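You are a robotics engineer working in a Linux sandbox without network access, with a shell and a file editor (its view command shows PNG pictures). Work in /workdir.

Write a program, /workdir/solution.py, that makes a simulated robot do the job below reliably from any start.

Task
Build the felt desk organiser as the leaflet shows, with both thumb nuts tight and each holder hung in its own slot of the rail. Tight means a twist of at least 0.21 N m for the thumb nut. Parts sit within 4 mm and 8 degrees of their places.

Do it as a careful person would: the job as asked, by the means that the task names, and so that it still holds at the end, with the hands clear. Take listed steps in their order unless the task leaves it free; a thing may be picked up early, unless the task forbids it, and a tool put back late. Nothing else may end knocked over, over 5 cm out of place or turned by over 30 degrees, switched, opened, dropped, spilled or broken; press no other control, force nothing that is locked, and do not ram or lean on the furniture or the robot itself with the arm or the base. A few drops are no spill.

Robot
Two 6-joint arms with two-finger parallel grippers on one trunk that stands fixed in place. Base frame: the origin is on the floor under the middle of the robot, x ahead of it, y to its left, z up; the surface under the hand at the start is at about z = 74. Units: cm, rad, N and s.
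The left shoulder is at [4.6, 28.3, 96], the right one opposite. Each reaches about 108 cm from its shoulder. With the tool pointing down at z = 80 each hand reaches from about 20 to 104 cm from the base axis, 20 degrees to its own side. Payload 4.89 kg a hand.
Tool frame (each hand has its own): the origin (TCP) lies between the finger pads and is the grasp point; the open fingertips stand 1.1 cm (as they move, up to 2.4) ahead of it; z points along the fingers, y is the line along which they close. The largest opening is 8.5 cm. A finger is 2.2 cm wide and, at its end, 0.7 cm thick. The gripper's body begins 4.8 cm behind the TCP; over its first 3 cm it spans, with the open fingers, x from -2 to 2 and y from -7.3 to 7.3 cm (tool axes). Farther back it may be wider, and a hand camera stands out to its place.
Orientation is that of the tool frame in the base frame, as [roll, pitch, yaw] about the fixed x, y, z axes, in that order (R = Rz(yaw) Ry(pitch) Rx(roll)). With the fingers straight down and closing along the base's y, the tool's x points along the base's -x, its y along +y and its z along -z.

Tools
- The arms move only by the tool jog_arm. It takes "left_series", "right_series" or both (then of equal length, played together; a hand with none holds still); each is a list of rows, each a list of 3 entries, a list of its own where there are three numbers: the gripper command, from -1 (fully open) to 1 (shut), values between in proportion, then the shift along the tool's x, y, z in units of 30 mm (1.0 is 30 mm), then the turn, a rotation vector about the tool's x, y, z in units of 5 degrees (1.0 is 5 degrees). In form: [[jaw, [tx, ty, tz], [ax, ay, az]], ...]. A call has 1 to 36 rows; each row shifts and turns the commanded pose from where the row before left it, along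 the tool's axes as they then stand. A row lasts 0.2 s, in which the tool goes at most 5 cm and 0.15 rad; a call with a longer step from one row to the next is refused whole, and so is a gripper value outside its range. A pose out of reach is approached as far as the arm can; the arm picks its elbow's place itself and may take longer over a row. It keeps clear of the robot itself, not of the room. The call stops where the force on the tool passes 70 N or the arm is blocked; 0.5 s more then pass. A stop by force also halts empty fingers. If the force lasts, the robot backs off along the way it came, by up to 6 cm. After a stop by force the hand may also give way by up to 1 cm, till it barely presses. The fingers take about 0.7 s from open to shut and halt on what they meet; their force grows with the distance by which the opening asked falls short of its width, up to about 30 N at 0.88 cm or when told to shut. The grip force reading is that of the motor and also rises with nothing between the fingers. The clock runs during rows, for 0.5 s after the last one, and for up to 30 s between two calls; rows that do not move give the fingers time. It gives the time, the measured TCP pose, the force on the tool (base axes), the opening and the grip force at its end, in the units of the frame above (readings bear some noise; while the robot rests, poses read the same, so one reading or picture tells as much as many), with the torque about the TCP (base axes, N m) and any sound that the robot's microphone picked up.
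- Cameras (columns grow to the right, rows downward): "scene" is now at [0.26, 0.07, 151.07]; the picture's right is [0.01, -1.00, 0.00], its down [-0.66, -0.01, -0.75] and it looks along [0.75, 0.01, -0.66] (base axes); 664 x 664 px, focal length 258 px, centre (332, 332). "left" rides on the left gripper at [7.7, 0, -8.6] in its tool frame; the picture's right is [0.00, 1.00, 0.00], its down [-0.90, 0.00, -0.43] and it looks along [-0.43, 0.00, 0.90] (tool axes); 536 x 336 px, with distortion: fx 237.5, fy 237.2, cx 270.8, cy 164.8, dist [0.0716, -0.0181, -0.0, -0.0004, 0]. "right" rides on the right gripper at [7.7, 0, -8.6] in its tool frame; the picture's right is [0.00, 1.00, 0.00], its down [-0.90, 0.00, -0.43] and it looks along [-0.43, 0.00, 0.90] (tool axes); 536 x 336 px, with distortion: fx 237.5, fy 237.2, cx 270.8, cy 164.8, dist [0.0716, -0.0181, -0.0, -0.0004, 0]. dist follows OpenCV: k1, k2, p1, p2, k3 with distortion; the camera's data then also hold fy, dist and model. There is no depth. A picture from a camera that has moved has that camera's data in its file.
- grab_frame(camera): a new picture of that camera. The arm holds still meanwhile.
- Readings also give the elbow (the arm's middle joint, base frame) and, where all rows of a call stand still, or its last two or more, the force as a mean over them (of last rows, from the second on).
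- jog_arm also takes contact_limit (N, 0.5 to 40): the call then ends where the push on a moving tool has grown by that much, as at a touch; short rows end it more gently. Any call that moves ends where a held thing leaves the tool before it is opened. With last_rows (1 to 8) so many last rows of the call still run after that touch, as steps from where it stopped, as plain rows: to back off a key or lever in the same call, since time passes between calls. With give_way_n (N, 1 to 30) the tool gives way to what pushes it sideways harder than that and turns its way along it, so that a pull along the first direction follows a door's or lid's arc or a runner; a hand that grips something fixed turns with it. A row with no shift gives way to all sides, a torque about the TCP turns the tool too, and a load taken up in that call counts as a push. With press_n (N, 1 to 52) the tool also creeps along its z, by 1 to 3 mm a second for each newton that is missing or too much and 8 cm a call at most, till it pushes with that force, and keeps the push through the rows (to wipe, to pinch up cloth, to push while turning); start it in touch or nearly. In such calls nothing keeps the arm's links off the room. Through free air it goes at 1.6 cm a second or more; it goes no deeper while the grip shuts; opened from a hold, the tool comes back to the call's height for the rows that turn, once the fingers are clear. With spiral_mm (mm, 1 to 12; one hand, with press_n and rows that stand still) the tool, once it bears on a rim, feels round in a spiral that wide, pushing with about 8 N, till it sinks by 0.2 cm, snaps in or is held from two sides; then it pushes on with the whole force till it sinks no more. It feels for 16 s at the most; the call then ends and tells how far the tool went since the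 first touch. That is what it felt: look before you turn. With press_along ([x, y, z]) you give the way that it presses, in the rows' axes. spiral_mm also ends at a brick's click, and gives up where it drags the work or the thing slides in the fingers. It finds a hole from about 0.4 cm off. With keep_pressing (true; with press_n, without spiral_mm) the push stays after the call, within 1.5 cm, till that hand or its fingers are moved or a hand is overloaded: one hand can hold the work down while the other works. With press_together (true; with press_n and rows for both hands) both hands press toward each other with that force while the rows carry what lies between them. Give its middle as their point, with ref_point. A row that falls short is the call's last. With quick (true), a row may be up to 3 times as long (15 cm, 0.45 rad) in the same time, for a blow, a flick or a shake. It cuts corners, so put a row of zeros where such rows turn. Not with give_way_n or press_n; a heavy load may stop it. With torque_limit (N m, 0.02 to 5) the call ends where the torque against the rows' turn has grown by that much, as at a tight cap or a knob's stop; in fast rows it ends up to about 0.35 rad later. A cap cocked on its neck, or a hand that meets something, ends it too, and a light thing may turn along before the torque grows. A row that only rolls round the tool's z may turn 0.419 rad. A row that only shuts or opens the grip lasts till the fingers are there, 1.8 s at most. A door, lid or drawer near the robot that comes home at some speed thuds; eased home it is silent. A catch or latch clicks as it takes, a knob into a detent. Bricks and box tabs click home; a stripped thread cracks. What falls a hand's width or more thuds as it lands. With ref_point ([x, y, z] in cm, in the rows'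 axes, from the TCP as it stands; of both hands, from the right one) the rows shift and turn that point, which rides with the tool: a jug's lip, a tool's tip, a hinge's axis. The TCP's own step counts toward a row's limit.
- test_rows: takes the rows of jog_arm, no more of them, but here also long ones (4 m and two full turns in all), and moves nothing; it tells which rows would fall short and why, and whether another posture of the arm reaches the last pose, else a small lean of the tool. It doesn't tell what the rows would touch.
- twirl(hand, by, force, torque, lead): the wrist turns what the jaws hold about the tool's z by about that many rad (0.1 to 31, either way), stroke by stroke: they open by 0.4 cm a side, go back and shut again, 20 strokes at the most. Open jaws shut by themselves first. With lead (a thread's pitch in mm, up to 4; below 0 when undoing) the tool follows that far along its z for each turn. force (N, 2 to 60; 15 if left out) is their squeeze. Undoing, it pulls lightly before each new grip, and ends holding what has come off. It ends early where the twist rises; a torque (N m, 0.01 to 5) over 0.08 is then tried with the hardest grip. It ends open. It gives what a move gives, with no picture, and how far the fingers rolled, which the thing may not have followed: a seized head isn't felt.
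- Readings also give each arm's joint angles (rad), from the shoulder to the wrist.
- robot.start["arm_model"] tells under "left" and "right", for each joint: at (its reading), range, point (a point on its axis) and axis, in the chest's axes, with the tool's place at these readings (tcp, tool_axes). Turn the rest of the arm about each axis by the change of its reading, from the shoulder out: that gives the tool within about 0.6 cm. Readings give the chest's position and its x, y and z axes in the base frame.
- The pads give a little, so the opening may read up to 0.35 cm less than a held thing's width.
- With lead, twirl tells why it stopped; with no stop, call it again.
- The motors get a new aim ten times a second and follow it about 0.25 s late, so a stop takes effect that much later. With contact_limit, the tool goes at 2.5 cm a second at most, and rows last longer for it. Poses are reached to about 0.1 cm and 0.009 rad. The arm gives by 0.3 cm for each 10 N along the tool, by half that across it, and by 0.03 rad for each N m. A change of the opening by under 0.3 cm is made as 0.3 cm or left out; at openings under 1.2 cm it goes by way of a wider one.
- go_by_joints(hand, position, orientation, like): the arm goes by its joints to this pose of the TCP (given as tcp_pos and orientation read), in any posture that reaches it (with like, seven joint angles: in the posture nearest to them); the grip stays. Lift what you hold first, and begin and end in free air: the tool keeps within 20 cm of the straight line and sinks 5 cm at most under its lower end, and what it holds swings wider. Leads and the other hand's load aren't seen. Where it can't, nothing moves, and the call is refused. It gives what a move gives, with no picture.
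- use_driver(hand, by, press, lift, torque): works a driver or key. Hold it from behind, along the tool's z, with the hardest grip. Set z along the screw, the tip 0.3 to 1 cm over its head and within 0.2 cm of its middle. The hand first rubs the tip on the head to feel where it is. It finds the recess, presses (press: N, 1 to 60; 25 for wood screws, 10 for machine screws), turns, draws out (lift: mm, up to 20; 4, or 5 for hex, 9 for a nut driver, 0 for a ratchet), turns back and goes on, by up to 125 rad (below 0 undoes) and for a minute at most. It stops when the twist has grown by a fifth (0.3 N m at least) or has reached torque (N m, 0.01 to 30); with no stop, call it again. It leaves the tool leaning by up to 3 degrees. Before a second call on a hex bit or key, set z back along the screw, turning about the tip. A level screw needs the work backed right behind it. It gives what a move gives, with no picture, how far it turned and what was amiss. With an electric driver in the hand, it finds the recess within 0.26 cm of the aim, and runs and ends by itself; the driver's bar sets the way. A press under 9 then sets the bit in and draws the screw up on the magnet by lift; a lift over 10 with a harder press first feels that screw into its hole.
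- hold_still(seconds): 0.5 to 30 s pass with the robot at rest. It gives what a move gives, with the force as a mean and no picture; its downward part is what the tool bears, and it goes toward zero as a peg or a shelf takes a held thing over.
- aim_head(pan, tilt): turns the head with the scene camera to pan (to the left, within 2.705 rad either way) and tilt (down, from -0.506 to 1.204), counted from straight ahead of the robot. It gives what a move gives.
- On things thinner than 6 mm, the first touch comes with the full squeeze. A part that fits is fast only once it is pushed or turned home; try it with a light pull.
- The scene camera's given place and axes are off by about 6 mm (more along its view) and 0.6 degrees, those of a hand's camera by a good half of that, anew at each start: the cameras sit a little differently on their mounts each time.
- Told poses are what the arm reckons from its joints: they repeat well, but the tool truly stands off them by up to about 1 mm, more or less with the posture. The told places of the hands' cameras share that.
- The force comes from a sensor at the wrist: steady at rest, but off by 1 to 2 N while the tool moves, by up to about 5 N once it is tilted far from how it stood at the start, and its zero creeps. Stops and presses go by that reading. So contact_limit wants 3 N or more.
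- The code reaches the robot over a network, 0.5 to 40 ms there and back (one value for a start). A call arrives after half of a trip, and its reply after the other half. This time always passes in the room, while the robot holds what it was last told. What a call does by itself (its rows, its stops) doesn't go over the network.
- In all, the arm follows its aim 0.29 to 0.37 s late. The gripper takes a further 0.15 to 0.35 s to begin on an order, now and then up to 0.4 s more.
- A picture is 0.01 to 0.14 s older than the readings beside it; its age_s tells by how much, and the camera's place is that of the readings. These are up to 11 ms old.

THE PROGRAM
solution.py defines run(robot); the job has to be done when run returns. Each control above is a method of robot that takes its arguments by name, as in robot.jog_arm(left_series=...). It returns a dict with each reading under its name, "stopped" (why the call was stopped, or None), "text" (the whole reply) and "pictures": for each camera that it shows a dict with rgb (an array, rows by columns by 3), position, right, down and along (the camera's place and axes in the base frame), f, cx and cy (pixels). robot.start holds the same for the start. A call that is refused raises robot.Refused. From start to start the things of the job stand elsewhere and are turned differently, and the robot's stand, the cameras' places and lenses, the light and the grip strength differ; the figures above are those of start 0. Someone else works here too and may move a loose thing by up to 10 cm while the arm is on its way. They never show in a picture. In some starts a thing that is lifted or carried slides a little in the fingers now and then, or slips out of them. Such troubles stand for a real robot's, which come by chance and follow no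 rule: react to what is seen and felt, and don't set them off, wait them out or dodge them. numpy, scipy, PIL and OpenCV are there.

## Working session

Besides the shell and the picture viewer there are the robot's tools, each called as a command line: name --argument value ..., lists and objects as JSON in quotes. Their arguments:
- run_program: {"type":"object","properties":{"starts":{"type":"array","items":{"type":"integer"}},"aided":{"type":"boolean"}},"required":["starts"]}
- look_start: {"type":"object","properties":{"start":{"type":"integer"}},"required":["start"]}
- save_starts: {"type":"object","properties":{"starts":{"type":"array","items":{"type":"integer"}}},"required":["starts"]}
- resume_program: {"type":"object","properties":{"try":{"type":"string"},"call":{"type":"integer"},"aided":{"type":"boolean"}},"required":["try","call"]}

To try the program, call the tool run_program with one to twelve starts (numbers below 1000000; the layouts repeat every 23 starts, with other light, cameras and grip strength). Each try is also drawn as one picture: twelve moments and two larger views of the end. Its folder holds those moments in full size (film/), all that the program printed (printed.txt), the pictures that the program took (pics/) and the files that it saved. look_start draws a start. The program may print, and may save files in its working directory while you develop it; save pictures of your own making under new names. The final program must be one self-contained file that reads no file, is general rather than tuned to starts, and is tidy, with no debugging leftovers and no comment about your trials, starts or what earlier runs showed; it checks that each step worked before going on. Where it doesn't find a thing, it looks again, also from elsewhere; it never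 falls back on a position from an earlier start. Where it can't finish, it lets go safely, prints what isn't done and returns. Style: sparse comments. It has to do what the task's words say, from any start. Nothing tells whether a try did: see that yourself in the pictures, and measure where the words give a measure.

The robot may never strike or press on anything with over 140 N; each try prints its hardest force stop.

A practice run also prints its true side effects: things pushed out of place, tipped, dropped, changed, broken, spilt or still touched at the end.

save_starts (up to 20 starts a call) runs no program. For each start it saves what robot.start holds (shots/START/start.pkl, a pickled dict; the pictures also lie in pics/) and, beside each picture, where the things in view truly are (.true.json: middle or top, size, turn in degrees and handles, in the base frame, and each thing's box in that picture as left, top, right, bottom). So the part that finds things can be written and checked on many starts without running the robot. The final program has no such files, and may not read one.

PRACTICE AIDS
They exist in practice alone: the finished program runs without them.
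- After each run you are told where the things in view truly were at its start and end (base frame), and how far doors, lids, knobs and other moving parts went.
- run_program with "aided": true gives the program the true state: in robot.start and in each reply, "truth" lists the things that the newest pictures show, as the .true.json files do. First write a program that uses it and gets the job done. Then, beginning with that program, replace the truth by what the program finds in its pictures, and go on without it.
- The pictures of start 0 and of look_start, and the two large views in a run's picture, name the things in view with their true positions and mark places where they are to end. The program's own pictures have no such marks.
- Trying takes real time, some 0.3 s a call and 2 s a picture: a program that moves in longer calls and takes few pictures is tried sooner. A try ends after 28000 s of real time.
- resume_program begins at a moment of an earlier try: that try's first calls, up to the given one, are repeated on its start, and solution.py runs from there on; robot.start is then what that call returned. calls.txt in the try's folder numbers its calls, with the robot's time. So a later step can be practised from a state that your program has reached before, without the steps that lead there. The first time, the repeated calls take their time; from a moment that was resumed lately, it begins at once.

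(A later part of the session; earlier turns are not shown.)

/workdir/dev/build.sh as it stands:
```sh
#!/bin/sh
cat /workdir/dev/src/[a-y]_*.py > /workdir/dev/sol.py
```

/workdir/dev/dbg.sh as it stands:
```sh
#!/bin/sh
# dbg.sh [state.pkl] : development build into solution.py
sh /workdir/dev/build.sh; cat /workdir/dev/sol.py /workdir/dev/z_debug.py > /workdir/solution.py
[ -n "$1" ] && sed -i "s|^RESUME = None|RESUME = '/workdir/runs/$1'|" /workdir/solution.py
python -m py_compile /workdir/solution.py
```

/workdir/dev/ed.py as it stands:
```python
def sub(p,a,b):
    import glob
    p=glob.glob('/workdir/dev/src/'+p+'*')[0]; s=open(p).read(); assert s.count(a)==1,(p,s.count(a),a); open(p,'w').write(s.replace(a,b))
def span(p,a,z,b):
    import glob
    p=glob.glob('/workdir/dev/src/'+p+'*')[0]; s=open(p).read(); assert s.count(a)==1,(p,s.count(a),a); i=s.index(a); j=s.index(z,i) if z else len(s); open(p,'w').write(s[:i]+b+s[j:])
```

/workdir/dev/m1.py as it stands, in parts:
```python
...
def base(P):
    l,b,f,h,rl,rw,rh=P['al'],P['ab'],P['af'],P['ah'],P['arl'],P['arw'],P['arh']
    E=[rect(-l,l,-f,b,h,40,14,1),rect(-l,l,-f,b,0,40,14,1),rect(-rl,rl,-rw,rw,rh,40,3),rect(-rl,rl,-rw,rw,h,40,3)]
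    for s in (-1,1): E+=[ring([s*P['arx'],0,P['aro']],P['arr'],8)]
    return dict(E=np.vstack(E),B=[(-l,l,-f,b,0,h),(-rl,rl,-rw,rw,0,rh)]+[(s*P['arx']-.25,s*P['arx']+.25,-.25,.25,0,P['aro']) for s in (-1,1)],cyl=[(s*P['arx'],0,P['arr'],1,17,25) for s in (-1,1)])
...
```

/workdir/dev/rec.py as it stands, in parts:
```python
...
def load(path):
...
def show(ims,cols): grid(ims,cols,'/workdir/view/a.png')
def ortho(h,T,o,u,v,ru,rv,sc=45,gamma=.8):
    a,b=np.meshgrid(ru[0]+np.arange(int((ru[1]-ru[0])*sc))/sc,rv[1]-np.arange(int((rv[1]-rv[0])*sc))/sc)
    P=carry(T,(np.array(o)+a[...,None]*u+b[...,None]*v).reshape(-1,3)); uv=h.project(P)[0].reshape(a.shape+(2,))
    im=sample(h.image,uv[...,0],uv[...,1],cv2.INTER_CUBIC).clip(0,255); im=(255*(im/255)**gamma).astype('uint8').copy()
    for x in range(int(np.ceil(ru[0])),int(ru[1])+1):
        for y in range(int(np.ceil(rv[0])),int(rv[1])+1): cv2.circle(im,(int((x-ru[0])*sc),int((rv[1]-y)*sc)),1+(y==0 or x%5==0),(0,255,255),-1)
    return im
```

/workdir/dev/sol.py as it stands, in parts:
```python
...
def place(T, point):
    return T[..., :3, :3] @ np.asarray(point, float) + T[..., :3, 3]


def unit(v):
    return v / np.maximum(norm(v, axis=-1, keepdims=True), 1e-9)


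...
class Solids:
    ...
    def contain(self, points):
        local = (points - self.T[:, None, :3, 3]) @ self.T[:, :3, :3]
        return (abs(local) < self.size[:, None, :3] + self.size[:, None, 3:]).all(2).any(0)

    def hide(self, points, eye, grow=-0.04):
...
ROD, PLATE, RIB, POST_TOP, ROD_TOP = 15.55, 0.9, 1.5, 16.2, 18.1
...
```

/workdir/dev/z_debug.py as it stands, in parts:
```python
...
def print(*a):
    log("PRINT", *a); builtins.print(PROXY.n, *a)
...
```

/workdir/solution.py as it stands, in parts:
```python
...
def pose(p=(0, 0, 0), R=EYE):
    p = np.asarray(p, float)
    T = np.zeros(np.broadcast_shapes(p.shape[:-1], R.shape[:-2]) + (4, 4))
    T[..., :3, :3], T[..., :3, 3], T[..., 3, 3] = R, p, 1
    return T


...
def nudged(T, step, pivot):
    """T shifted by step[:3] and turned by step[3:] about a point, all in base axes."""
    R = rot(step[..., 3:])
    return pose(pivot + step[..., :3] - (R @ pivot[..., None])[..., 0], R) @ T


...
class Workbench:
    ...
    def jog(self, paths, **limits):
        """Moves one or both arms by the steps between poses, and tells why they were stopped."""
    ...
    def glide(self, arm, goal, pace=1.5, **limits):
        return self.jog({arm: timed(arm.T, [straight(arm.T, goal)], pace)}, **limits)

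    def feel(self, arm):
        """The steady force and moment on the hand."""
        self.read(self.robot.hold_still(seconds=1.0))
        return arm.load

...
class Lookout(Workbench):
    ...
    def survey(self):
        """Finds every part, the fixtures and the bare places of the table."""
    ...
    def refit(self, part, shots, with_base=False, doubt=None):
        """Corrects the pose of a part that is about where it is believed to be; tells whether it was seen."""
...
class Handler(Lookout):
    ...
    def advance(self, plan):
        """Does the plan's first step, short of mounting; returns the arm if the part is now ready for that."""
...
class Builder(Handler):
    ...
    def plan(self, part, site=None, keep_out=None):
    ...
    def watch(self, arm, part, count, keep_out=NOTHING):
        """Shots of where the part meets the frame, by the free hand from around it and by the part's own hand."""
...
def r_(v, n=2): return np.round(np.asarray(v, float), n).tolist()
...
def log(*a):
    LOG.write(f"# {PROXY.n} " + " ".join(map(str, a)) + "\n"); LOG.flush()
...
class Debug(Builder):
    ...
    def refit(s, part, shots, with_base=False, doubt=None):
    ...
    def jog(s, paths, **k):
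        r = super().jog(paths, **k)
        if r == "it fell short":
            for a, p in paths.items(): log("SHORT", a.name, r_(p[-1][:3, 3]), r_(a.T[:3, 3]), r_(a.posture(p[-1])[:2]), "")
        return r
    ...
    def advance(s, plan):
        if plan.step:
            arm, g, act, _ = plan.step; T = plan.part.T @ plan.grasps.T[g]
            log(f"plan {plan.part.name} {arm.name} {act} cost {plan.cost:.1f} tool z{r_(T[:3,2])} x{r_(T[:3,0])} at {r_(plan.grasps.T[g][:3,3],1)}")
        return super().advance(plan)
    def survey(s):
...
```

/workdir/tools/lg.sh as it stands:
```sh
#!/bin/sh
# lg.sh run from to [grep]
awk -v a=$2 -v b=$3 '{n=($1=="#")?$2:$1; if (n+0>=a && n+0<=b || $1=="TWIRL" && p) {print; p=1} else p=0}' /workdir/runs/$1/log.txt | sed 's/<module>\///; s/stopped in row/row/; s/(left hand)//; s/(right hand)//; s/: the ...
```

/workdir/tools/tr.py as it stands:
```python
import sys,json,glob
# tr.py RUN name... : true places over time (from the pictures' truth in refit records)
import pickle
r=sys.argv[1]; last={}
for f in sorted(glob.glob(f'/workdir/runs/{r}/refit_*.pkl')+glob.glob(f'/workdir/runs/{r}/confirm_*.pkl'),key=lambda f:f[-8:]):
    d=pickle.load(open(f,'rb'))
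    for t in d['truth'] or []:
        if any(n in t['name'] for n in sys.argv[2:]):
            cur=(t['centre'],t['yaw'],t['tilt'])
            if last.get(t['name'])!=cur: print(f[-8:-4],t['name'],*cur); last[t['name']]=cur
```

```bash
cd /workdir/dev; python - <<'E'
from ed import *
sub('a_','''        local = (points - self.T[:, None, :3, 3]) @ self.T[:, :3, :3]
        return (abs(local) < self.size[:, None, :3] + self.size[:, None, 3:]).all(2).any(0)
''','''        inside = np.zeros(len(points), bool)
        for T, size in zip(self.T, self.size):
            inside |= (abs((points - T[:3, 3]) @ T[:3, :3]) < size[:3] + size[3]).all(1)
        return inside
''')
E
cd ..; grep -n "plan top bar" runs/021_start32/log.txt | head -30; for r in 28 35 26; do grep "plan top bar" runs/021_start$r/log.txt; done
```

```text
232:# 298 plan top bar left mount cost 1.3 tool z[-0.0, 0.0, -1.0] x[-1.0, -0.01, 0.0] at [0.0, 0.0, 2.6]
263:# 338 plan top bar left mount cost 1.3 tool z[0.01, -0.0, -1.0] x[0.02, -1.0, 0.0] at [0.0, 0.0, 2.6]
279:# 358 plan top bar left mount cost 1.3 tool z[0.0, 0.0, -1.0] x[0.03, -1.0, -0.0] at [0.0, 0.0, 2.6]
295:# 378 plan top bar left mount cost 1.3 tool z[-0.0, -0.01, -1.0] x[0.03, -1.0, 0.01] at [0.0, 0.0, 2.6]
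310:# 397 plan top bar left mount cost 1.3 tool z[0.01, 0.0, -1.0] x[0.02, -1.0, 0.0] at [0.0, 0.0, 2.6]
326:# 417 plan top bar left mount cost 1.3 tool z[0.01, -0.0, -1.0] x[0.03, -1.0, 0.0] at [0.0, 0.0, 2.6]
341:# 436 plan top bar left mount cost 1.3 tool z[0.0, -0.0, -1.0] x[0.03, -1.0, 0.0] at [0.0, 0.0, 2.6]
356:# 455 plan top bar left mount cost 1.3 tool z[0.0, 0.0, -1.0] x[0.02, -1.0, 0.0] at [0.0, 0.0, 2.6]
372:# 475 plan top bar left mount cost 1.3 tool z[-0.0, 0.0, -1.0] x[0.03, -1.0, -0.0] at [0.0, 0.0, 2.6]
388:# 495 plan top bar left mount cost 1.3 tool z[0.0, -0.0, -1.0] x[0.03, -1.0, 0.0] at [0.0, 0.0, 2.6]
403:# 514 plan top bar left mount cost 1.3 tool z[0.0, -0.0, -1.0] x[0.02, -1.0, 0.0] at [0.0, 0.0, 2.6]
419:# 534 plan top bar left mount cost 1.3 tool z[0.0, 0.0, -1.0] x[0.03, -1.0, -0.0] at [0.0, 0.0, 2.6]
434:# 553 plan top bar left mount cost 1.3 tool z[0.01, -0.0, -1.0] x[0.03, -1.0, 0.0] at [0.0, 0.0, 2.6]
449:# 572 plan top bar left mount cost 1.3 tool z[0.01, -0.0, -1.0] x[0.03, -1.0, 0.0] at [0.0, 0.0, 2.6]
464:# 591 plan top bar left mount cost 1.3 tool z[0.01, -0.0, -1.0] x[0.02, -1.0, 0.0] at [0.0, 0.0, 2.6]
480:# 611 plan top bar left mount cost 1.3 tool z[-0.0, 0.01, -1.0] x[0.03, -1.0, -0.01] at [0.0, 0.0, 2.6]
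# 271 plan top bar left mount cost 1.6 tool z[-0.0, 0.0, -1.0] x[-1.0, 0.06, 0.0] at [0.0, 0.0, 2.6]
# 299 plan top bar left mount cost 2.7 tool z[-0.0, -0.0, -1.0] x[1.0, -0.06, -0.0] at [-3.0, 0.0, 2.6]
# 338 plan top bar right mount cost 1.3 tool z[-0.0, 0.03, -1.0] x[-0.07, 1.0, 0.03] at [0.0, 0.0, 2.6]
# 358 plan top bar right mount cost 1.3 tool z[-0.0, 0.03, -1.0] x[-0.07, 1.0, 0.03] at [0.0, 0.0, 2.6]
# 377 plan top bar right mount cost 1.3 tool z[-0.0, 0.03, -1.0] x[-0.07, 1.0, 0.03] at [0.0, 0.0, 2.6]
# 396 plan top bar right mount cost 1.3 tool z[-0.0, 0.03, -1.0] x[-0.07, 1.0, 0.03] at [0.0, 0.0, 2.6]
# 415 plan top bar right mount cost 1.3 tool z[0.0, 0.03, -1.0] x[-0.07, 1.0, 0.03] at [0.0, 0.0, 2.6]
# 434 plan top bar right mount cost 1.3 tool z[0.01, 0.03, -1.0] x[-0.07, 1.0, 0.03] at [0.0, 0.0, 2.6]
# 453 plan top bar right mount cost 1.3 tool z[0.01, 0.03, -1.0] x[-0.07, 1.0, 0.03] at [0.0, 0.0, 2.6]
# 472 plan top bar right mount cost 1.3 tool z[0.02, 0.03, -1.0] x[-0.07, 1.0, 0.03] at [0.0, 0.0, 2.6]
# 488 plan top bar left mount cost 1.8 tool z[0.0, -0.0, -1.0] x[-0.0, -1.0, 0.0] at [3.0, 0.0, 2.6]
# 526 plan top bar left mount cost 1.3 tool z[0.01, 0.03, -1.0] x[0.09, 1.0, 0.04] at [0.0, 0.0, 2.6]
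# 353 plan top bar left mount cost 1.5 tool z[0.0, 0.0, -1.0] x[-1.0, -0.0, -0.0] at [0.0, 0.0, 2.6]
# 379 plan top bar left mount cost 0.3 tool z[0.0, -0.0, -1.0] x[-0.04, 1.0, -0.0] at [-0.1, -0.1, 2.7]
```

```bash
cd /workdir; L() { tools/lg.sh "$@" | grep -v TEST | sed 's/base moved[^e]*e[^e]*err/B err/'; }; L 021_start32 310 400; echo; L 021_start32 590 632; python tools/tr.py 021_start32 "top bar" | tail -30
```

```text
  311 t528 insert/travel l p[72.46,-7.84,96.01] F[0.4,0.0,-1.0] M[0.02,0.06,-0.01] w2.2
# 318 refit top bar n3 seen [0.66,0.58] moved [-0.06,0.02,-0.05] 0.4deg err[-0.09,0.09,-0.03] yaw91.5/92.0 tilt0.4/0 B err[-0.04,0.15,0.04] yaw91.5/91.0 tilt0.1/0 off [0.01,0.32,3.17] 0.4
  319 t538 _run_code/insert l p[72.78,-7.8,95.98] F[0.5,-0.8,-0.3] M[0.14,0.08,-0.02] w2.2
  320 t539 enter/settle l p[72.79,-7.81,95.25] F[0.4,-0.4,-0.4] M[0.09,0.06,0.0] w2.2
  321 t540 enter/settle l p[72.79,-7.91,95.14] F[0.2,-0.4,-0.6] M[0.06,0.02,-0.01] w2.2
  322 t541 enter/settle l p[72.79,-7.79,95.12] F[-0.2,-0.3,-1.2] M[0.06,-0.03,-0.01] w2.2
  323 t542 enter/feel l p[72.79,-7.79,95.11] F[-0.1,-0.2,-1.1] M[0.05,-0.02,-0.01] w2.2
  324 t544 enter/lower l p[72.78,-7.85,94.71] F[0.4,-1.2,-1.1] M[0.14,0.05,0.0] w2.2 STOP row 8  limit
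  325 t546 lower/feel l p[72.78,-7.84,94.73] F[0.4,-0.4,-0.6] M[0.09,0.05,-0.02] w2.2
  326 t547 enter/lower l p[72.78,-7.85,94.72] F[0.2,-0.4,-0.8] M[0.09,0.03,-0.01] w2.2
  327 t549 enter/lower l p[72.78,-7.87,94.08] F[1.0,-0.6,0.0] M[0.09,0.15,0.0] w2.2
  328 t550 enter/feel l p[72.77,-7.87,94.1] F[0.9,-0.9,-0.3] M[0.04,0.16,-0.03] w2.2
  329 t552 seat_down/lower l p[72.75,-7.87,93.87] F[-0.1,-2.4,6.3] M[0.06,0.08,0.01] w2.2
  330 t553 insert/seat_down l p[72.75,-7.87,93.87] F[0.6,-0.7,0.2] M[-0.07,0.06,-0.02] w2.2 STOP row 5  limit
# 334 refit top bar n2 seen [0.69,0.82] moved [-0.04,-0.05,0.02] 0.1deg err[-0.15,0.01,0.04] yaw91.3/91.0 tilt0.4/1 B err[-0.03,0.08,0.04] yaw91.4/91.0 tilt0.1/0 off [-0.02,0.09,1.04] 0.5
  335 t556 let_go/jaws l p[72.74,-7.77,93.87] F[0.3,0.4,0.4] M[-0.03,0.04,-0.01] w3.04
  336 t558 let_go/back_off l p[72.72,-7.78,98.82] F[0.7,0.6,-0.7] M[-0.06,0.1,-0.03] w3.04
# 338 refit top bar n2 seen [0.71,0.82] moved [-0.0,0.02,0.01] 0.1deg err[-0.15,0.03,0.05] yaw91.3/91.0 tilt0.4/0 B err[-0.04,0.1,0.05] yaw91.4/91.0 tilt0.1/0 off [-0.03,0.08,1.04] 0.6
# 338 plan top bar left mount cost 1.3 tool z[0.01,-0.0,-1.0] x[0.02,-1.0,0.0] at [0.0,0.0,2.6]
  342 t562 take/travel l p[72.62,-7.81,103.82] F[-0.3,0.0,-0.6] M[0.03,-0.04,-0.01] w3.04
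  343 t564 take/jaws l p[72.62,-7.81,103.82] F[-0.4,0.4,-0.4] M[-0.02,-0.05,-0.02] w5.24
# 344 refit top bar n1 seen [0.71] moved [-0.02,0.01,0.0] 0.4deg err[-0.17,0.03,0.05] yaw91.3/91.0 tilt0.0/0
  345 t565 _run_code/take l p[72.6,-7.83,98.9] F[0.3,-0.2,0.4] M[0.05,0.05,-0.01] w5.24
  346 t568 _run_code/take l p[72.6,-7.83,93.82] F[0.5,0.0,0.5] M[0.02,0.07,0.0] w5.24
# 347 refit top bar n1 seen [0.67] moved [0.01,-0.0,0.0] 0.0deg err[-0.16,0.03,0.05] yaw91.3/91.0 tilt0.0/0
  348 t570 take/jaws l p[72.69,-7.85,93.84] F[2.8,-0.3,0.5] M[0.02,-0.04,0.03] w2.2
  349 t571 seat_down/lower l p[72.68,-7.86,93.84] F[2.5,0.4,6.8] M[0.07,-0.01,-0.13] w2.2
  350 t572 insert/seat_down l p[72.69,-7.86,93.84] F[0.8,0.1,0.4] M[0.07,0.02,-0.06] w2.2 STOP row 4  limit
# 354 refit top bar n2 seen [0.66,0.67] moved [-0.0,0.11,0.06] 0.2deg err[-0.02,0.15,0.09] yaw91.3/91.0 tilt0.2/0 B err[-0.04,0.25,0.05] yaw91.4/91.0 tilt0.1/0 off [-0.05,0.05,1.09] 0.3
  355 t577 let_go/jaws l p[72.58,-7.86,93.83] F[0.1,-0.1,-0.1] M[0.04,0.02,0.0] w3.04
  356 t579 let_go/back_off l p[72.61,-7.85,98.85] F[0.2,-0.3,-0.6] M[0.07,0.02,-0.01] w3.04
# 358 refit top bar n2 seen [0.68,0.7] moved [-0.07,0.01,-0.08] 0.2deg err[-0.1,0.16,0.02] yaw91.5/91.0 tilt0.2/0 B err[-0.04,0.22,0.05] yaw91.4/91.0 tilt0.1/0 off [-0.01,0.12,1.01] 0.3
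# 358 plan top bar left mount cost 1.3 tool z[0.0,0.0,-1.0] x[0.03,-1.0,-0.0] at [0.0,0.0,2.6]
  362 t584 take/travel l p[72.54,-7.8,103.85] F[-0.1,-0.8,-0.4] M[0.14,0.0,-0.01] w3.04
  363 t585 take/jaws l p[72.53,-7.8,103.85] F[0.2,-0.7,-0.6] M[0.14,0.02,-0.01] w5.24
# 364 refit top bar n1 seen [0.73] moved [-0.03,-0.01,0.0] 0.2deg err[-0.12,0.16,0.02] yaw91.5/91.0 tilt0.0/0
  365 t587 _run_code/take l p[72.59,-7.68,98.78] F[0.6,-0.6,0.4] M[0.11,0.09,0.0] w5.24
  366 t590 _run_code/take l p[72.57,-7.8,93.86] F[0.2,-0.5,0.5] M[0.1,0.03,0.02] w5.24
# 367 refit top bar n1 seen [0.7] moved [-0.0,-0.0,0.0] 0.0deg err[-0.13,0.16,0.02] yaw91.5/91.0 tilt0.0/0
  368 t591 take/jaws l p[72.69,-7.81,93.88] F[3.7,-0.7,0.6] M[0.05,0.01,0.01] w2.2
  369 t592 seat_down/lower l p[72.69,-7.8,93.87] F[3.2,-2.2,8.8] M[0.09,0.02,0.14] w2.2
  370 t594 insert/seat_down l p[72.7,-7.8,93.87] F[3.9,-0.8,1.2] M[0.07,-0.01,0.02] w2.2 STOP row 4  limit
# 374 refit top bar n2 seen [0.65,0.68] moved [-0.0,0.03,0.03] 0.1deg err[-0.01,0.13,0.09] yaw91.5/91.0 tilt0.4/0 B err[-0.01,0.27,0.06] yaw91.3/91.0 tilt0.1/0 off [-0.09,0.07,1.08] 0.4
  375 t598 let_go/jaws l p[72.69,-7.8,93.88] F[0.6,-0.1,1.0] M[0.04,0.09,0.01] w3.04
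  376 t601 let_go/back_off l p[72.54,-7.68,98.93] F[0.3,0.7,-0.3] M[-0.08,0.04,-0.01] w3.04
# 378 refit top bar n2 seen [0.67,0.68] moved [-0.11,0.02,-0.1] 0.2deg err[-0.13,0.15,-0.01] yaw91.7/91.0 tilt0.3/0 B err[-0.07,0.26,0.06] yaw91.5/91.0 tilt0.1/0 off [-0.06,0.12,0.98] 0.4
# 378 plan top bar left mount cost 1.3 tool z[-0.0,-0.01,-1.0] x[0.03,-1.0,0.01] at [0.0,0.0,2.6]
  382 t605 take/travel l p[72.43,-7.58,103.82] F[0.6,-0.8,0.1] M[0.14,0.09,0.0] w3.04
  383 t606 take/jaws l p[72.42,-7.59,103.84] F[0.6,-0.7,0.1] M[0.12,0.08,-0.01] w5.24
# 384 refit top bar n1 seen [0.68] moved [-0.02,0.0,0.0] 0.3deg err[-0.15,0.15,-0.01] yaw91.6/91.0 tilt0.0/0
  385 t608 _run_code/take l p[72.55,-7.7,98.82] F[0.5,-0.2,0.5] M[0.05,0.08,-0.01] w5.24
  386 t611 _run_code/take l p[72.61,-7.74,93.78] F[0.1,-1.0,0.6] M[0.17,0.02,0.01] w5.24
# 387 refit top bar n1 seen [0.68] moved [-0.01,-0.0,0.0] 0.1deg err[-0.16,0.15,-0.01] yaw91.5/91.0 tilt0.0/0
  388 t613 take/jaws l p[72.66,-7.73,93.79] F[3.0,-0.7,0.2] M[0.07,0.04,-0.01] w2.2
  389 t614 insert/seat_down l p[72.66,-7.73,93.79] F[1.1,-0.3,0.1] M[0.06,0.07,0.02] w2.2 STOP row 4  limit
# 393 refit top bar n2 seen [0.7,0.78] moved [-0.09,-0.12,0.08] 0.5deg err[-0.13,0.06,0.06] yaw91.4/91.0 tilt0.3/0 B err[-0.03,0.13,0.06] yaw91.3/91.0 tilt0.1/0 off [-0.02,0.16,1.04] 0.4
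  394 t618 let_go/jaws l p[72.55,-7.74,93.78] F[0.4,-0.4,0.4] M[0.09,0.07,0.0] w3.04
  395 t620 let_go/back_off l p[72.59,-7.74,98.79] F[0.2,-0.5,-0.3] M[0.11,0.03,-0.01] w3.04
# 397 refit top bar n2 seen [0.72,0.82] moved [-0.01,-0.03,0.0] 0.1deg err[-0.14,0.03,0.06] yaw91.4/91.0 tilt0.4/0 B err[-0.05,0.09,0.07] yaw91.4/91.0 tilt0.1/0 off [-0.02,0.15,1.03] 0.5
# 397 plan top bar left mount cost 1.3 tool z[0.01,0.0,-1.0] x[0.02,-1.0,0.0] at [0.0,0.0,2.6]

# 591 refit top bar n2 seen [0.73,0.81] moved [0.03,-0.05,-0.03] 0.4deg err[-0.15,0.02,0.08] yaw91.3/91.0 tilt0.4/0 B err[-0.07,0.07,0.13] yaw91.3/91.0 tilt0.2/0 off [-0.02,0.15,1.0] 0.6
# 591 plan top bar left mount cost 1.3 tool z[0.01,-0.0,-1.0] x[0.02,-1.0,0.0] at [0.0,0.0,2.6]
  595 t831 take/travel l p[72.37,-7.86,103.85] F[0.8,-0.1,0.0] M[0.02,0.14,-0.01] w3.04
  596 t832 take/jaws l p[72.37,-7.87,103.85] F[1.0,-0.2,0.1] M[0.04,0.17,-0.01] w5.24
# 597 refit top bar n1 seen [0.68] moved [-0.0,-0.0,0.0] 0.4deg err[-0.15,0.01,0.08] yaw91.4/91.0 tilt0.0/0
  598 t834 _run_code/take l p[72.56,-7.9,98.9] F[0.4,-0.2,0.3] M[0.05,0.07,0.0] w5.24
  599 t837 _run_code/take l p[72.58,-7.91,93.96] F[0.4,-0.4,1.1] M[0.07,0.07,0.01] w5.24
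# 600 refit top bar n1 seen [0.73] moved [-0.0,-0.0,0.0] 0.0deg err[-0.15,0.01,0.09] yaw91.4/91.0 tilt0.0/0
  601 t838 take/jaws l p[72.66,-7.89,93.98] F[3.1,-0.4,0.7] M[0.0,0.04,0.02] w2.2
  602 t839 seat_down/lower l p[72.66,-7.9,93.97] F[3.7,-1.9,9.1] M[0.04,-0.01,-0.11] w2.2
  603 t841 insert/seat_down l p[72.68,-7.89,93.97] F[2.0,0.1,1.2] M[0.0,0.02,0.0] w2.2 STOP row 5  limit
# 607 refit top bar n2 seen [0.71,0.68] moved [-0.02,0.15,-0.06] 0.4deg err[-0.05,0.17,0.11] yaw91.3/91.0 tilt0.6/0 B err[-0.04,0.22,0.13] yaw91.5/91.0 tilt0.2/0 off [-0.02,0.08,1.03] 0.6
  608 t846 let_go/jaws l p[72.68,-7.9,93.97] F[0.5,0.2,0.7] M[-0.02,0.09,0.0] w3.04
  609 t848 let_go/back_off l p[72.6,-7.87,98.94] F[0.2,0.0,-0.4] M[0.03,0.04,0.0] w3.04
# 611 refit top bar n2 seen [0.69,0.68] moved [-0.07,0.0,-0.07] 0.2deg err[-0.12,0.17,0.04] yaw91.5/91.0 tilt0.6/0 B err[-0.05,0.2,0.13] yaw91.5/91.0 tilt0.2/0 off [0.01,0.14,0.95] 0.6
# 611 plan top bar left mount cost 1.3 tool z[-0.0,0.01,-1.0] x[0.03,-1.0,-0.01] at [0.0,0.0,2.6]
  615 t853 take/travel l p[72.53,-7.79,103.83] F[1.0,0.3,-0.2] M[-0.01,0.16,0.0] w3.04
  616 t854 take/jaws l p[72.53,-7.79,103.82] F[0.8,0.2,0.0] M[0.0,0.13,-0.01] w5.24
# 617 refit top bar n1 seen [0.77] moved [-0.03,-0.01,-0.0] 0.6deg err[-0.15,0.16,0.04] yaw91.5/91.0 tilt0.0/0
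  618 t856 _run_code/take l p[72.56,-7.77,98.84] F[0.7,-0.3,0.3] M[0.06,0.11,0.0] w5.24
  619 t859 _run_code/take l p[72.56,-7.78,93.89] F[0.2,0.0,0.7] M[0.03,0.05,0.0] w5.24
# 620 refit top bar n1 seen [0.7] moved [-0.0,-0.0,0.0] 0.0deg err[-0.15,0.16,0.05] yaw91.5/91.0 tilt0.0/0
  621 t860 take/jaws l p[72.64,-7.81,93.88] F[3.1,-0.6,0.2] M[0.04,0.04,0.0] w2.2
  622 t862 insert/seat_down l p[72.64,-7.81,93.88] F[1.1,0.0,0.5] M[0.03,0.09,0.02] w2.2 STOP row 5  limit
# 626 refit top bar n2 seen [0.7,0.61] moved [-0.0,0.11,-0.16] 0.6deg err[-0.05,0.18,-0.11] yaw91.3/91.0 tilt0.5/0 B err[0.02,0.22,0.14] yaw91.4/91.0 tilt0.2/0 off [-0.0,0.15,0.8] 0.6
  627 t867 let_go/jaws l p[72.65,-7.8,93.83] F[0.4,-0.3,-0.1] M[0.08,0.07,0.0] w3.04
  628 t869 let_go/back_off l p[72.57,-7.75,98.92] F[0.2,-0.2,-0.5] M[0.06,0.05,-0.02] w3.04
# 630 refit top bar n2 seen [0.66,0.63] moved [-0.05,-0.01,-0.51] 0.7deg err[-0.1,0.17,0.38] yaw91.6/92.0 tilt0.9/0 B err[-0.06,0.19,0.14] yaw91.5/91.0 tilt0.2/0 off [0.03,0.11,0.29] 1.1
# 630 plan first nut right mount cost 1.9 tool z[0.0,-0.0,-1.0] x[-0.87,0.49,-0.0] at [0.0,0.0,2.8]
0044 top bar [87.1, 14.6, 74.5] 0.0 0
0318 top bar [72.5, -7.9, 93.9] 92.0 0
0334 top bar [72.8, -7.9, 91.7] 91.0 1
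0338 top bar [72.8, -7.9, 91.7] 91.0 0
0354 top bar [72.7, -7.9, 91.7] 91.0 0
0413 top bar [72.6, -7.9, 91.7] 91.0 0
0417 top bar [72.7, -7.9, 91.7] 91.0 0
0471 top bar [72.6, -7.9, 91.7] 91.0 0
0475 top bar [72.7, -7.9, 91.7] 91.0 0
0630 top bar [72.7, -7.9, 90.7] 92.0 0
0681 top bar [72.7, -7.9, 90.7] 91.0 0
0733 top bar [72.7, -7.9, 90.7] 92.0 0
```

```bash
cd /workdir; L() { tools/lg.sh "$@" | grep -v TEST | sed 's/base moved[^e]*e[^e]*err/B err/'; }; L 021_start35 315 380;  echo; L 021_start35 470 546; echo; L 021_start28 285 312
```

```text
  315 t492 _run_code/take l p[82.85,47.68,79.29] F[-0.4,0.4,0.8] M[-0.06,-0.06,0.01] w3.91
# 316 refit wide panel n1 seen [0.52] moved [-0.0,0.03,-0.0] 0.0deg err[-0.11,0.13,0.01] yaw1.9/2.0 tilt0.0/0
  317 t494 take/jaws l p[82.84,47.68,79.27] F[-0.5,0.4,0.0] M[-0.05,-0.08,0.01] w0.64
  318 t496 insert/lift l p[82.8,47.69,82.22] F[-0.5,0.5,-0.8] M[-0.07,-0.06,-0.01] w0.64
  320 t502 insert/travel l p[85.62,19.3,96.03] F[-0.5,0.4,-0.2] M[-0.05,-0.06,0.01] w0.64
# 327 refit wide panel n3 seen [0.79,0.52] moved [-0.03,-0.01,0.09] 1.3deg err[-0.02,-0.01,0.2] yaw-95.7/-95.0 tilt1.3/1 B err[-0.06,-0.03,0.04] yaw-95.6/-95.0 tilt0.0/0 off [-0.09,-0.11,16.21] 1
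  328 t512 _run_code/insert l p[85.7,19.23,95.81] F[-0.7,0.5,-0.1] M[-0.06,-0.09,0.01] w0.64
  329 t513 enter/settle l p[85.69,19.39,95.54] F[-0.4,0.5,0.0] M[-0.08,-0.06,0.0] w0.64
  330 t515 enter/feel l p[85.69,19.39,95.53] F[-0.5,0.5,0.0] M[-0.07,-0.07,-0.01] w0.64
  331 t518 enter/lower l p[85.7,19.41,94.42] F[-0.7,0.5,0.1] M[-0.07,-0.09,0.01] w0.64
  332 t520 insert/enter l p[85.69,18.97,94.39] F[-0.2,1.6,0.0] M[-0.08,-0.05,0.01] w0.64
  333 t525 enter/lower l p[85.7,19.11,93.8] F[-0.5,1.7,0.7] M[-0.09,-0.07,-0.01] w0.64
  334 t526 enter/feel l p[85.7,19.11,93.79] F[-0.7,1.4,0.4] M[-0.05,-0.09,-0.01] w0.64
  335 t534 seat_down/lower l p[85.63,19.21,80.91] F[-0.4,0.7,0.2] M[-0.1,-0.05,0.0] w0.64
  336 t535 seat_down/lower l p[85.66,19.21,80.65] F[-0.6,2.0,3.7] M[-0.53,-0.01,-0.03] w0.64
  337 t537 insert/seat_down l p[85.7,19.18,80.59] F[-0.4,-0.1,1.1] M[-0.24,-0.03,0.0] w0.64 STOP row 5  limit
# 341 refit wide panel n2 seen [0.75,0.5] moved [0.05,0.1,-0.32] 1.0deg err[-0.01,0.14,0.4] yaw-95.7/-96.0 tilt1.2/0 B err[-0.01,-0.01,0.05] yaw-95.7/-95.0 tilt0.0/0 off [-0.03,-0.04,0.51] 1.2
  342 t546 let_go/jaws l p[85.69,19.17,80.57] F[-0.5,0.4,0.1] M[-0.07,-0.06,-0.01] w1.68
  343 t548 let_go/back_off l p[85.66,19.26,85.59] F[-0.4,0.2,-0.2] M[-0.01,-0.06,0.0] w1.68
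# 345 refit wide panel n2 seen [0.72,0.67] moved [0.02,-0.01,-0.08] 0.3deg err[0.12,0.14,0.42] yaw-95.9/-96.0 tilt1.3/0 B err[0.01,-0.01,0.05] yaw-95.8/-95.0 tilt0.0/0 off [-0.03,-0.03,0.42] 1.3
# 345 plan wide panel left mount cost 0.4 tool z[-0.0,-0.02,-1.0] x[0.1,0.99,-0.02] at [0.0,0.0,4.4]
  349 t554 take/travel l p[85.68,19.39,90.25] F[-0.5,0.4,-0.1] M[-0.06,-0.06,-0.01] w1.68
  350 t556 take/jaws l p[85.66,19.38,90.3] F[-0.4,0.3,0.0] M[-0.05,-0.07,-0.02] w3.89
# 351 refit wide panel n1 seen [0.66] moved [-0.0,-0.0,-0.01] 0.1deg err[0.11,0.13,0.42] yaw-95.9/-96.0 tilt1.3/0
  352 t557 _run_code/take l p[85.76,19.38,85.36] F[-0.3,0.5,0.5] M[-0.07,-0.04,0.0] w3.89
  353 t560 _run_code/take l p[85.73,19.29,80.35] F[-0.5,0.8,0.3] M[-0.12,-0.06,0.0] w3.89
# 354 refit wide panel n1 seen [0.55] moved [0.01,0.01,-0.0] 0.1deg err[0.12,0.14,0.41] yaw-95.9/-96.0 tilt1.3/0
  355 t562 take/jaws l p[85.73,19.29,80.34] F[-0.5,0.5,0.6] M[-0.08,-0.04,0.04] w0.64
  356 t564 insert/seat_down l p[85.72,19.29,80.34] F[-0.3,0.7,0.9] M[-0.09,-0.06,0.03] w0.64 STOP row 4  limit
# 360 refit wide panel n2 seen [0.78,0.42,0.48] moved [-0.02,-0.03,-0.01] 0.2deg err[-0.01,0.16,0.4] yaw-95.9/-96.0 tilt1.3/0 B err[-0.03,0.0,0.06] yaw-95.7/-95.0 tilt0.0/0 off [-0.03,-0.03,0.39]
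  361 t570 let_go/jaws l p[85.72,19.29,80.35] F[-0.5,0.5,0.3] M[-0.06,-0.06,0.01] w1.68
  362 t572 let_go/back_off l p[85.72,19.37,85.35] F[-0.6,0.4,-0.1] M[-0.06,-0.07,-0.01] w1.68
# 364 refit wide panel n2 seen [0.8,0.78] moved [0.05,-0.07,-0.2] 0.3deg err[0.04,0.09,0.2] yaw-95.8/-96.0 tilt1.1/0 B err[-0.01,-0.0,0.06] yaw-95.6/-95.0 tilt0.0/0 off [0.03,0.01,0.19] 1.1
# 364 plan rail left mount cost 2.6 tool z[0.0,-0.0,-1.0] x[-1.0,-0.07,-0.0] at [-3.0,-0.4,3.8]
  368 t583 take/travel l p[80.25,37.16,88.58] F[-0.6,0.2,0.4] M[-0.04,-0.08,0.0] w1.68
  369 t584 take/jaws l p[80.25,37.17,88.57] F[-0.4,0.3,0.3] M[-0.05,-0.05,0.01] w3.68
# 370 refit rail n1 seen [0.46] moved [-0.03,0.3,0.0] 0.3deg err[0.08,-0.44,-0.02] yaw4.4/2.0 tilt0.0/0
  371 t589 _run_code/take l p[80.36,37.6,83.67] F[-0.4,0.2,0.5] M[-0.03,-0.04,-0.01] w3.68
  372 t592 _run_code/take l p[80.26,37.46,78.63] F[-0.4,0.1,0.5] M[-0.02,-0.04,0.0] w3.68
# 373 refit rail n1 seen [0.62] moved [-0.17,0.58,-0.03] 2.5deg err[-0.08,0.14,-0.05] yaw2.0/2.0 tilt0.0/0
  374 t594 take/settle l p[80.17,38.35,78.55] F[-0.5,0.1,0.1] M[-0.02,-0.08,-0.01] w3.68
  375 t595 take/settle l p[80.07,38.22,78.53] F[-0.2,0.3,0.3] M[-0.05,-0.02,-0.02] w3.68
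  376 t596 take/jaws l p[80.09,38.1,78.55] F[-0.3,0.5,0.4] M[-0.07,-0.12,-0.02] w1.68
  377 t599 insert/lift l p[80.05,38.12,82.03] F[-0.3,0.4,-1.7] M[-0.05,0.02,-0.01] w1.68
  379 t606 insert/travel l p[85.64,22.19,95.3] F[-0.2,0.4,-1.2] M[0.0,-0.02,0.0] w1.68

# 470 refit narrow panel n3 seen [0.76,0.54] moved [0.03,0.17,0.19] 0.2deg err[0.02,0.04,0.0] yaw-95.3/-96.0 tilt0.6/0 B err[-0.04,0.0,0.03] yaw-95.6/-95.0 tilt0.1/0 off [-0.12,0.02,6.42] 0.6
  471 t751 _run_code/insert l p[85.69,19.29,96.34] F[-0.4,0.5,0.3] M[-0.05,-0.03,-0.01] w0.64
  472 t752 enter/settle l p[85.66,19.52,95.96] F[-0.4,0.0,0.6] M[0.0,-0.06,0.0] w0.64
  473 t753 enter/feel l p[85.67,19.51,95.96] F[-0.4,0.1,0.4] M[0.0,-0.04,0.0] w0.64
  474 t757 enter/lower l p[85.71,19.51,94.88] F[-0.8,0.3,0.7] M[-0.06,-0.13,0.01] w0.64
  475 t758 insert/enter l p[85.67,19.05,94.83] F[-0.5,0.4,0.0] M[-0.05,-0.06,-0.02] w0.64
  476 t763 enter/lower l p[85.67,19.19,94.3] F[-0.5,0.4,0.5] M[-0.06,-0.07,0.01] w0.64
  477 t765 enter/feel l p[85.67,19.19,94.3] F[-0.5,0.3,0.5] M[-0.05,-0.07,0.01] w0.64
  478 t768 seat_down/lower l p[85.66,19.29,90.39] F[-0.5,0.4,0.4] M[-0.07,-0.06,0.01] w0.64
  479 t770 insert/seat_down l p[85.66,19.28,90.0] F[-0.6,0.4,0.2] M[-0.06,-0.07,0.0] w0.64
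# 484 refit narrow panel n2 seen [0.78,0.58] moved [0.03,0.06,-0.06] 1.4deg err[0.02,0.14,0.07] yaw-95.3/-96.0 tilt1.3/0 B err[-0.05,0.03,0.03] yaw-95.7/-95.0 tilt0.1/0 off [-0.0,0.04,0.08] 1.4
  485 t780 let_go/jaws l p[85.66,19.28,90.01] F[-0.9,0.5,0.3] M[-0.07,-0.12,0.0] w1.68
  486 t783 let_go/back_off l p[85.66,19.39,94.97] F[0.0,0.4,0.0] M[-0.06,0.0,-0.01] w1.68
# 488 refit narrow panel n2 seen [0.8,0.74] moved [-0.05,0.01,-0.02] 0.6deg err[0.07,0.06,0.04] yaw-95.8/-96.0 tilt1.3/0 B err[-0.09,0.04,0.04] yaw-95.5/-95.0 tilt0.1/0 off [-0.0,0.03,0.05] 1.4
# 488 plan top bar left mount cost 1.8 tool z[0.0,-0.0,-1.0] x[-0.0,-1.0,0.0] at [3.0,0.0,2.6]
  492 t796 take/travel l p[65.68,16.59,86.73] F[0.1,0.5,0.4] M[-0.05,0.02,0.0] w1.68
  493 t798 take/jaws l p[65.68,16.59,86.74] F[0.1,0.5,0.5] M[-0.06,0.02,0.0] w5.2
# 494 refit top bar n1 seen [0.85] moved [-0.03,0.01,-0.0] 0.0deg err[-0.05,0.08,0.0] yaw89.7/90.0 tilt0.0/0
  495 t800 _run_code/take l p[65.66,16.34,81.57] F[-0.2,0.0,0.7] M[0.0,-0.01,-0.01] w5.2
  496 t803 _run_code/take l p[65.71,16.41,76.56] F[-0.5,0.3,0.8] M[-0.04,-0.07,-0.02] w5.2
# 497 refit top bar n1 seen [0.79] moved [-0.02,0.0,0.0] 0.0deg err[-0.06,0.08,0.0] yaw89.7/90.0 tilt0.0/0
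  498 t805 take/jaws l p[65.71,16.41,76.56] F[-0.5,0.3,0.9] M[-0.01,-0.06,0.01] w2.21
  499 t807 insert/lift l p[65.65,16.44,78.1] F[-0.3,0.1,-0.6] M[0.0,-0.03,-0.01] w2.21
  501 t815 insert/travel l p[83.11,16.49,98.22] F[-0.8,0.1,-0.8] M[-0.02,-0.12,-0.02] w2.21
  502 t817 insert/travel l p[85.39,16.44,95.93] F[-0.5,0.1,-0.3] M[-0.04,-0.05,-0.01] w2.21
# 509 refit top bar n3 seen [0.74,0.81] moved [0.06,0.09,0.08] 0.4deg err[0.04,-0.0,0.05] yaw-96.0/-96.0 tilt0.3/1 B err[-0.05,0.02,0.02] yaw-95.6/-95.0 tilt0.1/0 off [-0.27,0.04,3.18] 0.6
  510 t826 _run_code/insert l p[85.32,16.11,95.86] F[0.0,0.3,-0.4] M[-0.07,0.01,-0.01] w2.21
  511 t828 enter/settle l p[85.33,16.19,95.15] F[-0.2,0.2,-0.3] M[-0.06,-0.01,-0.01] w2.21
  512 t828 enter/settle l p[85.34,16.2,94.97] F[-0.4,0.1,-0.5] M[-0.04,-0.05,0.0] w2.21
  513 t829 enter/settle l p[85.33,16.18,95.02] F[-0.1,0.2,-0.1] M[-0.06,0.0,-0.01] w2.21
  514 t831 enter/feel l p[85.32,16.18,95.01] F[-0.4,0.2,-0.3] M[-0.06,-0.05,-0.01] w2.21
  515 t834 enter/lower l p[85.33,16.18,93.94] F[-0.2,0.3,-0.1] M[-0.07,-0.03,0.0] w2.21
  516 t836 enter/feel l p[85.33,16.18,93.95] F[-0.1,0.2,-0.2] M[-0.06,-0.02,0.0] w2.21
  517 t837 seat_down/lower l p[85.32,16.09,93.37] F[-0.4,0.1,1.5] M[0.26,-0.08,0.01] w2.21
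  518 t838 insert/seat_down l p[85.31,16.13,93.22] F[-0.2,-0.2,1.6] M[0.25,-0.07,-0.03] w2.21 STOP row 6  limit
# 522 refit top bar n2 seen [0.74,0.85] moved [-0.0,-0.01,-0.01] 1.3deg err[0.06,0.02,0.0] yaw-95.5/-95.0 tilt1.8/2 B err[-0.09,-0.01,0.02] yaw-95.6/-95.0 tilt0.1/0 off [-0.01,0.02,0.53] 1.8
  523 t844 let_go/jaws l p[85.33,16.15,93.23] F[-0.1,-0.1,0.6] M[0.02,-0.01,-0.01] w3.04
  524 t846 let_go/back_off l p[85.35,16.17,98.18] F[0.1,0.5,0.3] M[-0.07,0.02,-0.02] w3.04
# 526 refit top bar n2 seen [0.73,0.82] moved [-0.01,0.01,-0.03] 0.3deg err[0.05,0.03,-0.03] yaw-95.3/-95.0 tilt2.0/2 B err[-0.07,-0.01,0.02] yaw-95.6/-95.0 tilt0.1/0 off [-0.03,-0.01,0.5] 2.0
# 526 plan top bar left mount cost 1.3 tool z[0.01,0.03,-1.0] x[0.09,1.0,0.04] at [0.0,0.0,2.6]
  530 t852 take/travel l p[85.59,18.88,103.18] F[-0.5,0.2,0.1] M[-0.02,-0.06,-0.01] w3.04
  531 t853 take/jaws l p[85.59,18.89,103.2] F[-0.5,0.0,0.1] M[0.01,-0.06,-0.01] w5.24
# 532 refit top bar n1 seen [0.73] moved [-0.01,-0.02,0.01] 0.1deg err[0.04,0.01,-0.02] yaw-95.3/-95.0 tilt2.0/2
  533 t855 _run_code/take l p[85.6,19.0,98.28] F[0.1,0.1,0.9] M[-0.02,0.02,0.01] w5.24
  534 t858 _run_code/take l p[85.67,19.1,93.24] F[-0.1,0.4,0.9] M[-0.05,-0.02,-0.01] w5.24
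# 535 refit top bar n1 seen [0.74] moved [0.03,-0.0,0.0] 0.0deg err[0.07,0.0,-0.02] yaw-95.4/-95.0 tilt2.0/2
  536 t860 take/jaws l p[85.66,19.11,93.2] F[-0.6,0.5,0.8] M[-0.07,0.0,-0.15] w2.21
  537 t862 insert/seat_down l p[85.65,19.12,92.93] F[0.0,0.8,1.4] M[-0.31,0.03,0.0] w2.21
# 541 refit top bar n2 seen [0.74,0.78] moved [0.05,0.04,0.04] 0.9deg err[0.01,0.01,-0.06] yaw-95.2/-95.0 tilt0.7/1 B err[-0.1,-0.0,0.02] yaw-95.6/-95.0 tilt0.1/0 off [-0.0,0.09,0.17] 0.8
  542 t868 let_go/jaws l p[85.65,19.11,92.9] F[-0.3,0.1,0.7] M[0.0,-0.03,0.0] w3.04
  543 t871 let_go/back_off l p[85.62,19.01,97.9] F[0.0,0.3,0.5] M[-0.03,0.0,-0.01] w3.04
# 545 refit top bar n2 seen [0.73,0.87] moved [-0.01,0.01,-0.18] 0.6deg err[0.0,0.02,-0.03] yaw-95.2/-95.0 tilt0.2/0 B err[-0.09,0.0,0.02] yaw-95.6/-95.0 tilt0.1/0 off [-0.01,0.07,-0.01] 0.4
# 545 plan first nut right set down cost 6.9 tool z[0.1,0.24,-0.97] x[-0.38,-0.89,-0.26] at [0.4,-0.2,2.8]

# 299 confirm top bar True leaning False at [89.2,6.7,74.5] merit 0.77 err[-0.08,0.05,0.0] yaw-3.4/-3.0 tilt0.0/0
# 299 plan top bar left mount cost 2.7 tool z[-0.0,-0.0,-1.0] x[1.0,-0.06,-0.0] at [-3.0,0.0,2.6]
  301 t502 take/travel l p[86.23,6.85,86.51] F[0.1,0.7,0.5] M[-0.11,0.02,0.0] w8.47
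  302 t504 take/jaws l p[86.23,6.85,86.53] F[0.0,0.4,0.5] M[-0.06,0.01,0.0] w5.21
# 303 refit top bar n1 seen [0.81] moved [-0.07,0.02,-0.0] 0.1deg err[-0.15,0.07,0.0] yaw-3.5/-3.0 tilt0.0/0
  304 t506 _run_code/take l p[86.18,6.94,81.65] F[0.1,-0.3,0.2] M[0.04,0.01,0.01] w5.21
  305 t509 _run_code/take l p[86.16,6.94,76.5] F[0.1,0.5,0.4] M[-0.08,0.0,0.02] w5.21
# 306 refit top bar n1 seen [0.81] moved [-0.0,-0.02,0.0] 0.0deg err[-0.15,0.04,0.0] yaw-3.5/-3.0 tilt0.0/0
  307 t512 take/jaws l p[86.17,6.93,76.5] F[-1.6,1.2,6.9] M[-0.02,0.28,-0.06] w2.2
  308 t513 insert/lift l p[86.16,6.93,78.08] F[0.4,0.3,-1.0] M[-0.05,0.08,-0.01] w2.2
  310 t521 insert/travel l p[77.88,-1.34,99.01] F[-0.1,0.3,-0.3] M[-0.05,-0.03,-0.01] w2.2
  311 t528 insert/travel l p[70.7,-9.76,96.0] F[-0.2,0.2,-0.2] M[-0.01,-0.02,0.01] w2.2
```

```bash
cd /workdir/dev; export OMP_NUM_THREADS=1 OPENBLAS_NUM_THREADS=1; sh build.sh; python - <<'E'
from rec import *
ims=[]
for f in ['021_start32/refit_0318.pkl','021_start35/refit_0509.pkl','021_start32/refit_0334.pkl']:
    s,part,shots,st=load(f)
    for h in shots[:2]:
        c=min([place(s.base.T,(x,0,17.3)) for x in (-ROD,ROD)],key=lambda p:norm(p-h.eye))
        w=unit((c-h.eye)*(1,1,0)); u=s.base.T[:3,:3].T@np.cross(w,Z)
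        ims.append(ortho(h,s.base.T,place(inv(s.base.T),c)*(1,1,0),u,Z,(-2,2),(15,20.5),80))
        print(f,(h.eye-c).round())
show(ims,6)
E
```

```text
021_start32/refit_0318.pkl [ 4. -5. 20.]
021_start32/refit_0318.pkl [-18.  -3.  10.]
021_start35/refit_0509.pkl [-11.  -5.  17.]
021_start35/refit_0509.pkl [  0. -18.   6.]
021_start32/refit_0334.pkl [-14.  -7.  11.]
021_start32/refit_0334.pkl [-0.  8. 11.]
```

View /workdir/view/a.png

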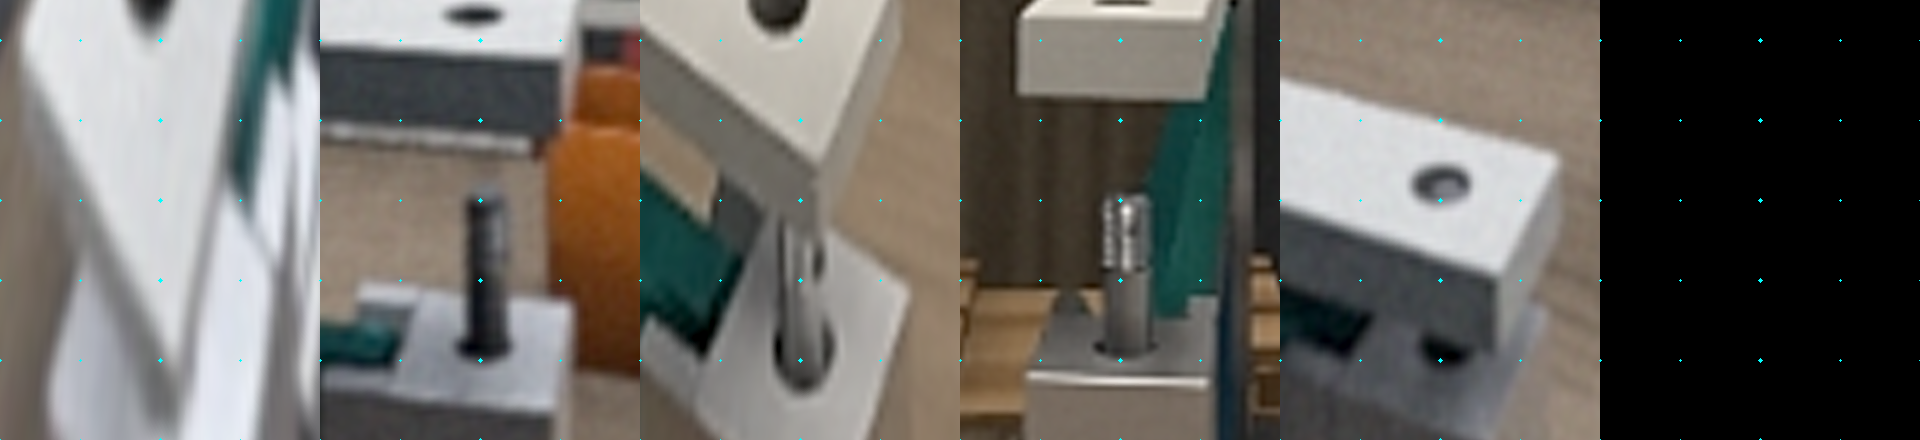

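```bash
cd /workdir; cat > dev/x_bar.py <<'E'

def wiggle(s, arm, ax=0.13, ay=0.2, depth=0.3, lift=0.08):
    t = np.arange(37)
    shifts = np.c_[ax * np.sin(2 * np.pi * t / 18), ay * np.sin(2 * np.pi * t / 7.2), lift * (t > 0) - (lift + depth) * t / 36]
    return s.jog({arm: pose(shifts @ s.base.T[:3, :3].T) @ arm.T}, contact_limit=15)
def probe(s):
    s.survey()
    part = s.parts["top bar"]; plan = s.plan(part); arm = s.advance(plan)
    T0 = arm.T; R = s.base.T[:3, :3]; z0 = T0[2, 3]
    def at(x, y, z, yaw=0): return nudged(T0, np.r_[R @ (x, y, z), 0, 0, yaw], T0[:3, 3])
    def drop(x, y, yaw=0):
        s.glide(arm, pose((z0 + 0.3 - arm.T[2, 3]) * Z) @ arm.T, 0.3)
        s.glide(arm, at(x, y, 0.3, yaw), 0.3); s.glide(arm, at(x, y, 0.3, yaw), 0.3)
        F0 = s.feel(arm); p = R.T @ (arm.T[:3, 3] - T0[:3, 3])
        st = s.glide(arm, pose(-0.65 * Z) @ arm.T, 0.12, contact_limit=3)
        F = s.feel(arm)
        log("DROP", x, y, yaw, "at", r_(p), "F0", r_(F0[:3] @ R, 1), r_(F0[3:] @ R), "-> z", r_(arm.T[2, 3] - z0), "F", r_(F[:3] @ R, 1), r_(F[3:] @ R), bool(st))
        return st or abs((F - F0)[3:] @ R[:, 1]) > 0.15
    for x, y, yaw in [(0, 0, 0), (0, -.1, 0), (0, -.2, 0), (0, -.3, 0), (0, -.4, 0), (0, .1, 0), (.15, -.15, 0), (-.15, -.15, 0), (.25, -.15, 0), (-.25, -.15, 0), (0, -.15, .008), (0, -.15, -.008), (0.15, 0, 0), (-0.15, -0.3, 0)]:
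        if drop(x, y, yaw):
            st = wiggle(s, arm); F = s.feel(arm)
            z1 = arm.T[2, 3] - z0
            st2 = s.glide(arm, pose((z0 - 0.6 - arm.T[2, 3]) * Z) @ arm.T, 0.12, contact_limit=3); F2 = s.feel(arm)
            log("   WIG", bool(st), r_(z1), r_(F[:3] @ R, 1), r_(F[3:] @ R), "then", bool(st2), r_(arm.T[2, 3] - z0), r_(F2[:3] @ R, 1), r_(F2[3:] @ R))
    s.refit(part, s.watch(arm, part, 1), True)
Debug.build = probe
Debug.let_be = lambda s: None
E
sh dev/dbg.sh 021_start32/st_0338.pkl; cat dev/x_bar.py >> solution.py; sed -n 335,340p runs/021_start32/calls.txt | cut -c1-200
```

```text
335 556.0 s jog_arm
336 558.1 s jog_arm
337 558.2 s grab_frame
338 558.2 s grab_frame
339 558.6 s test_rows
340 561.2 s jog_arm
```

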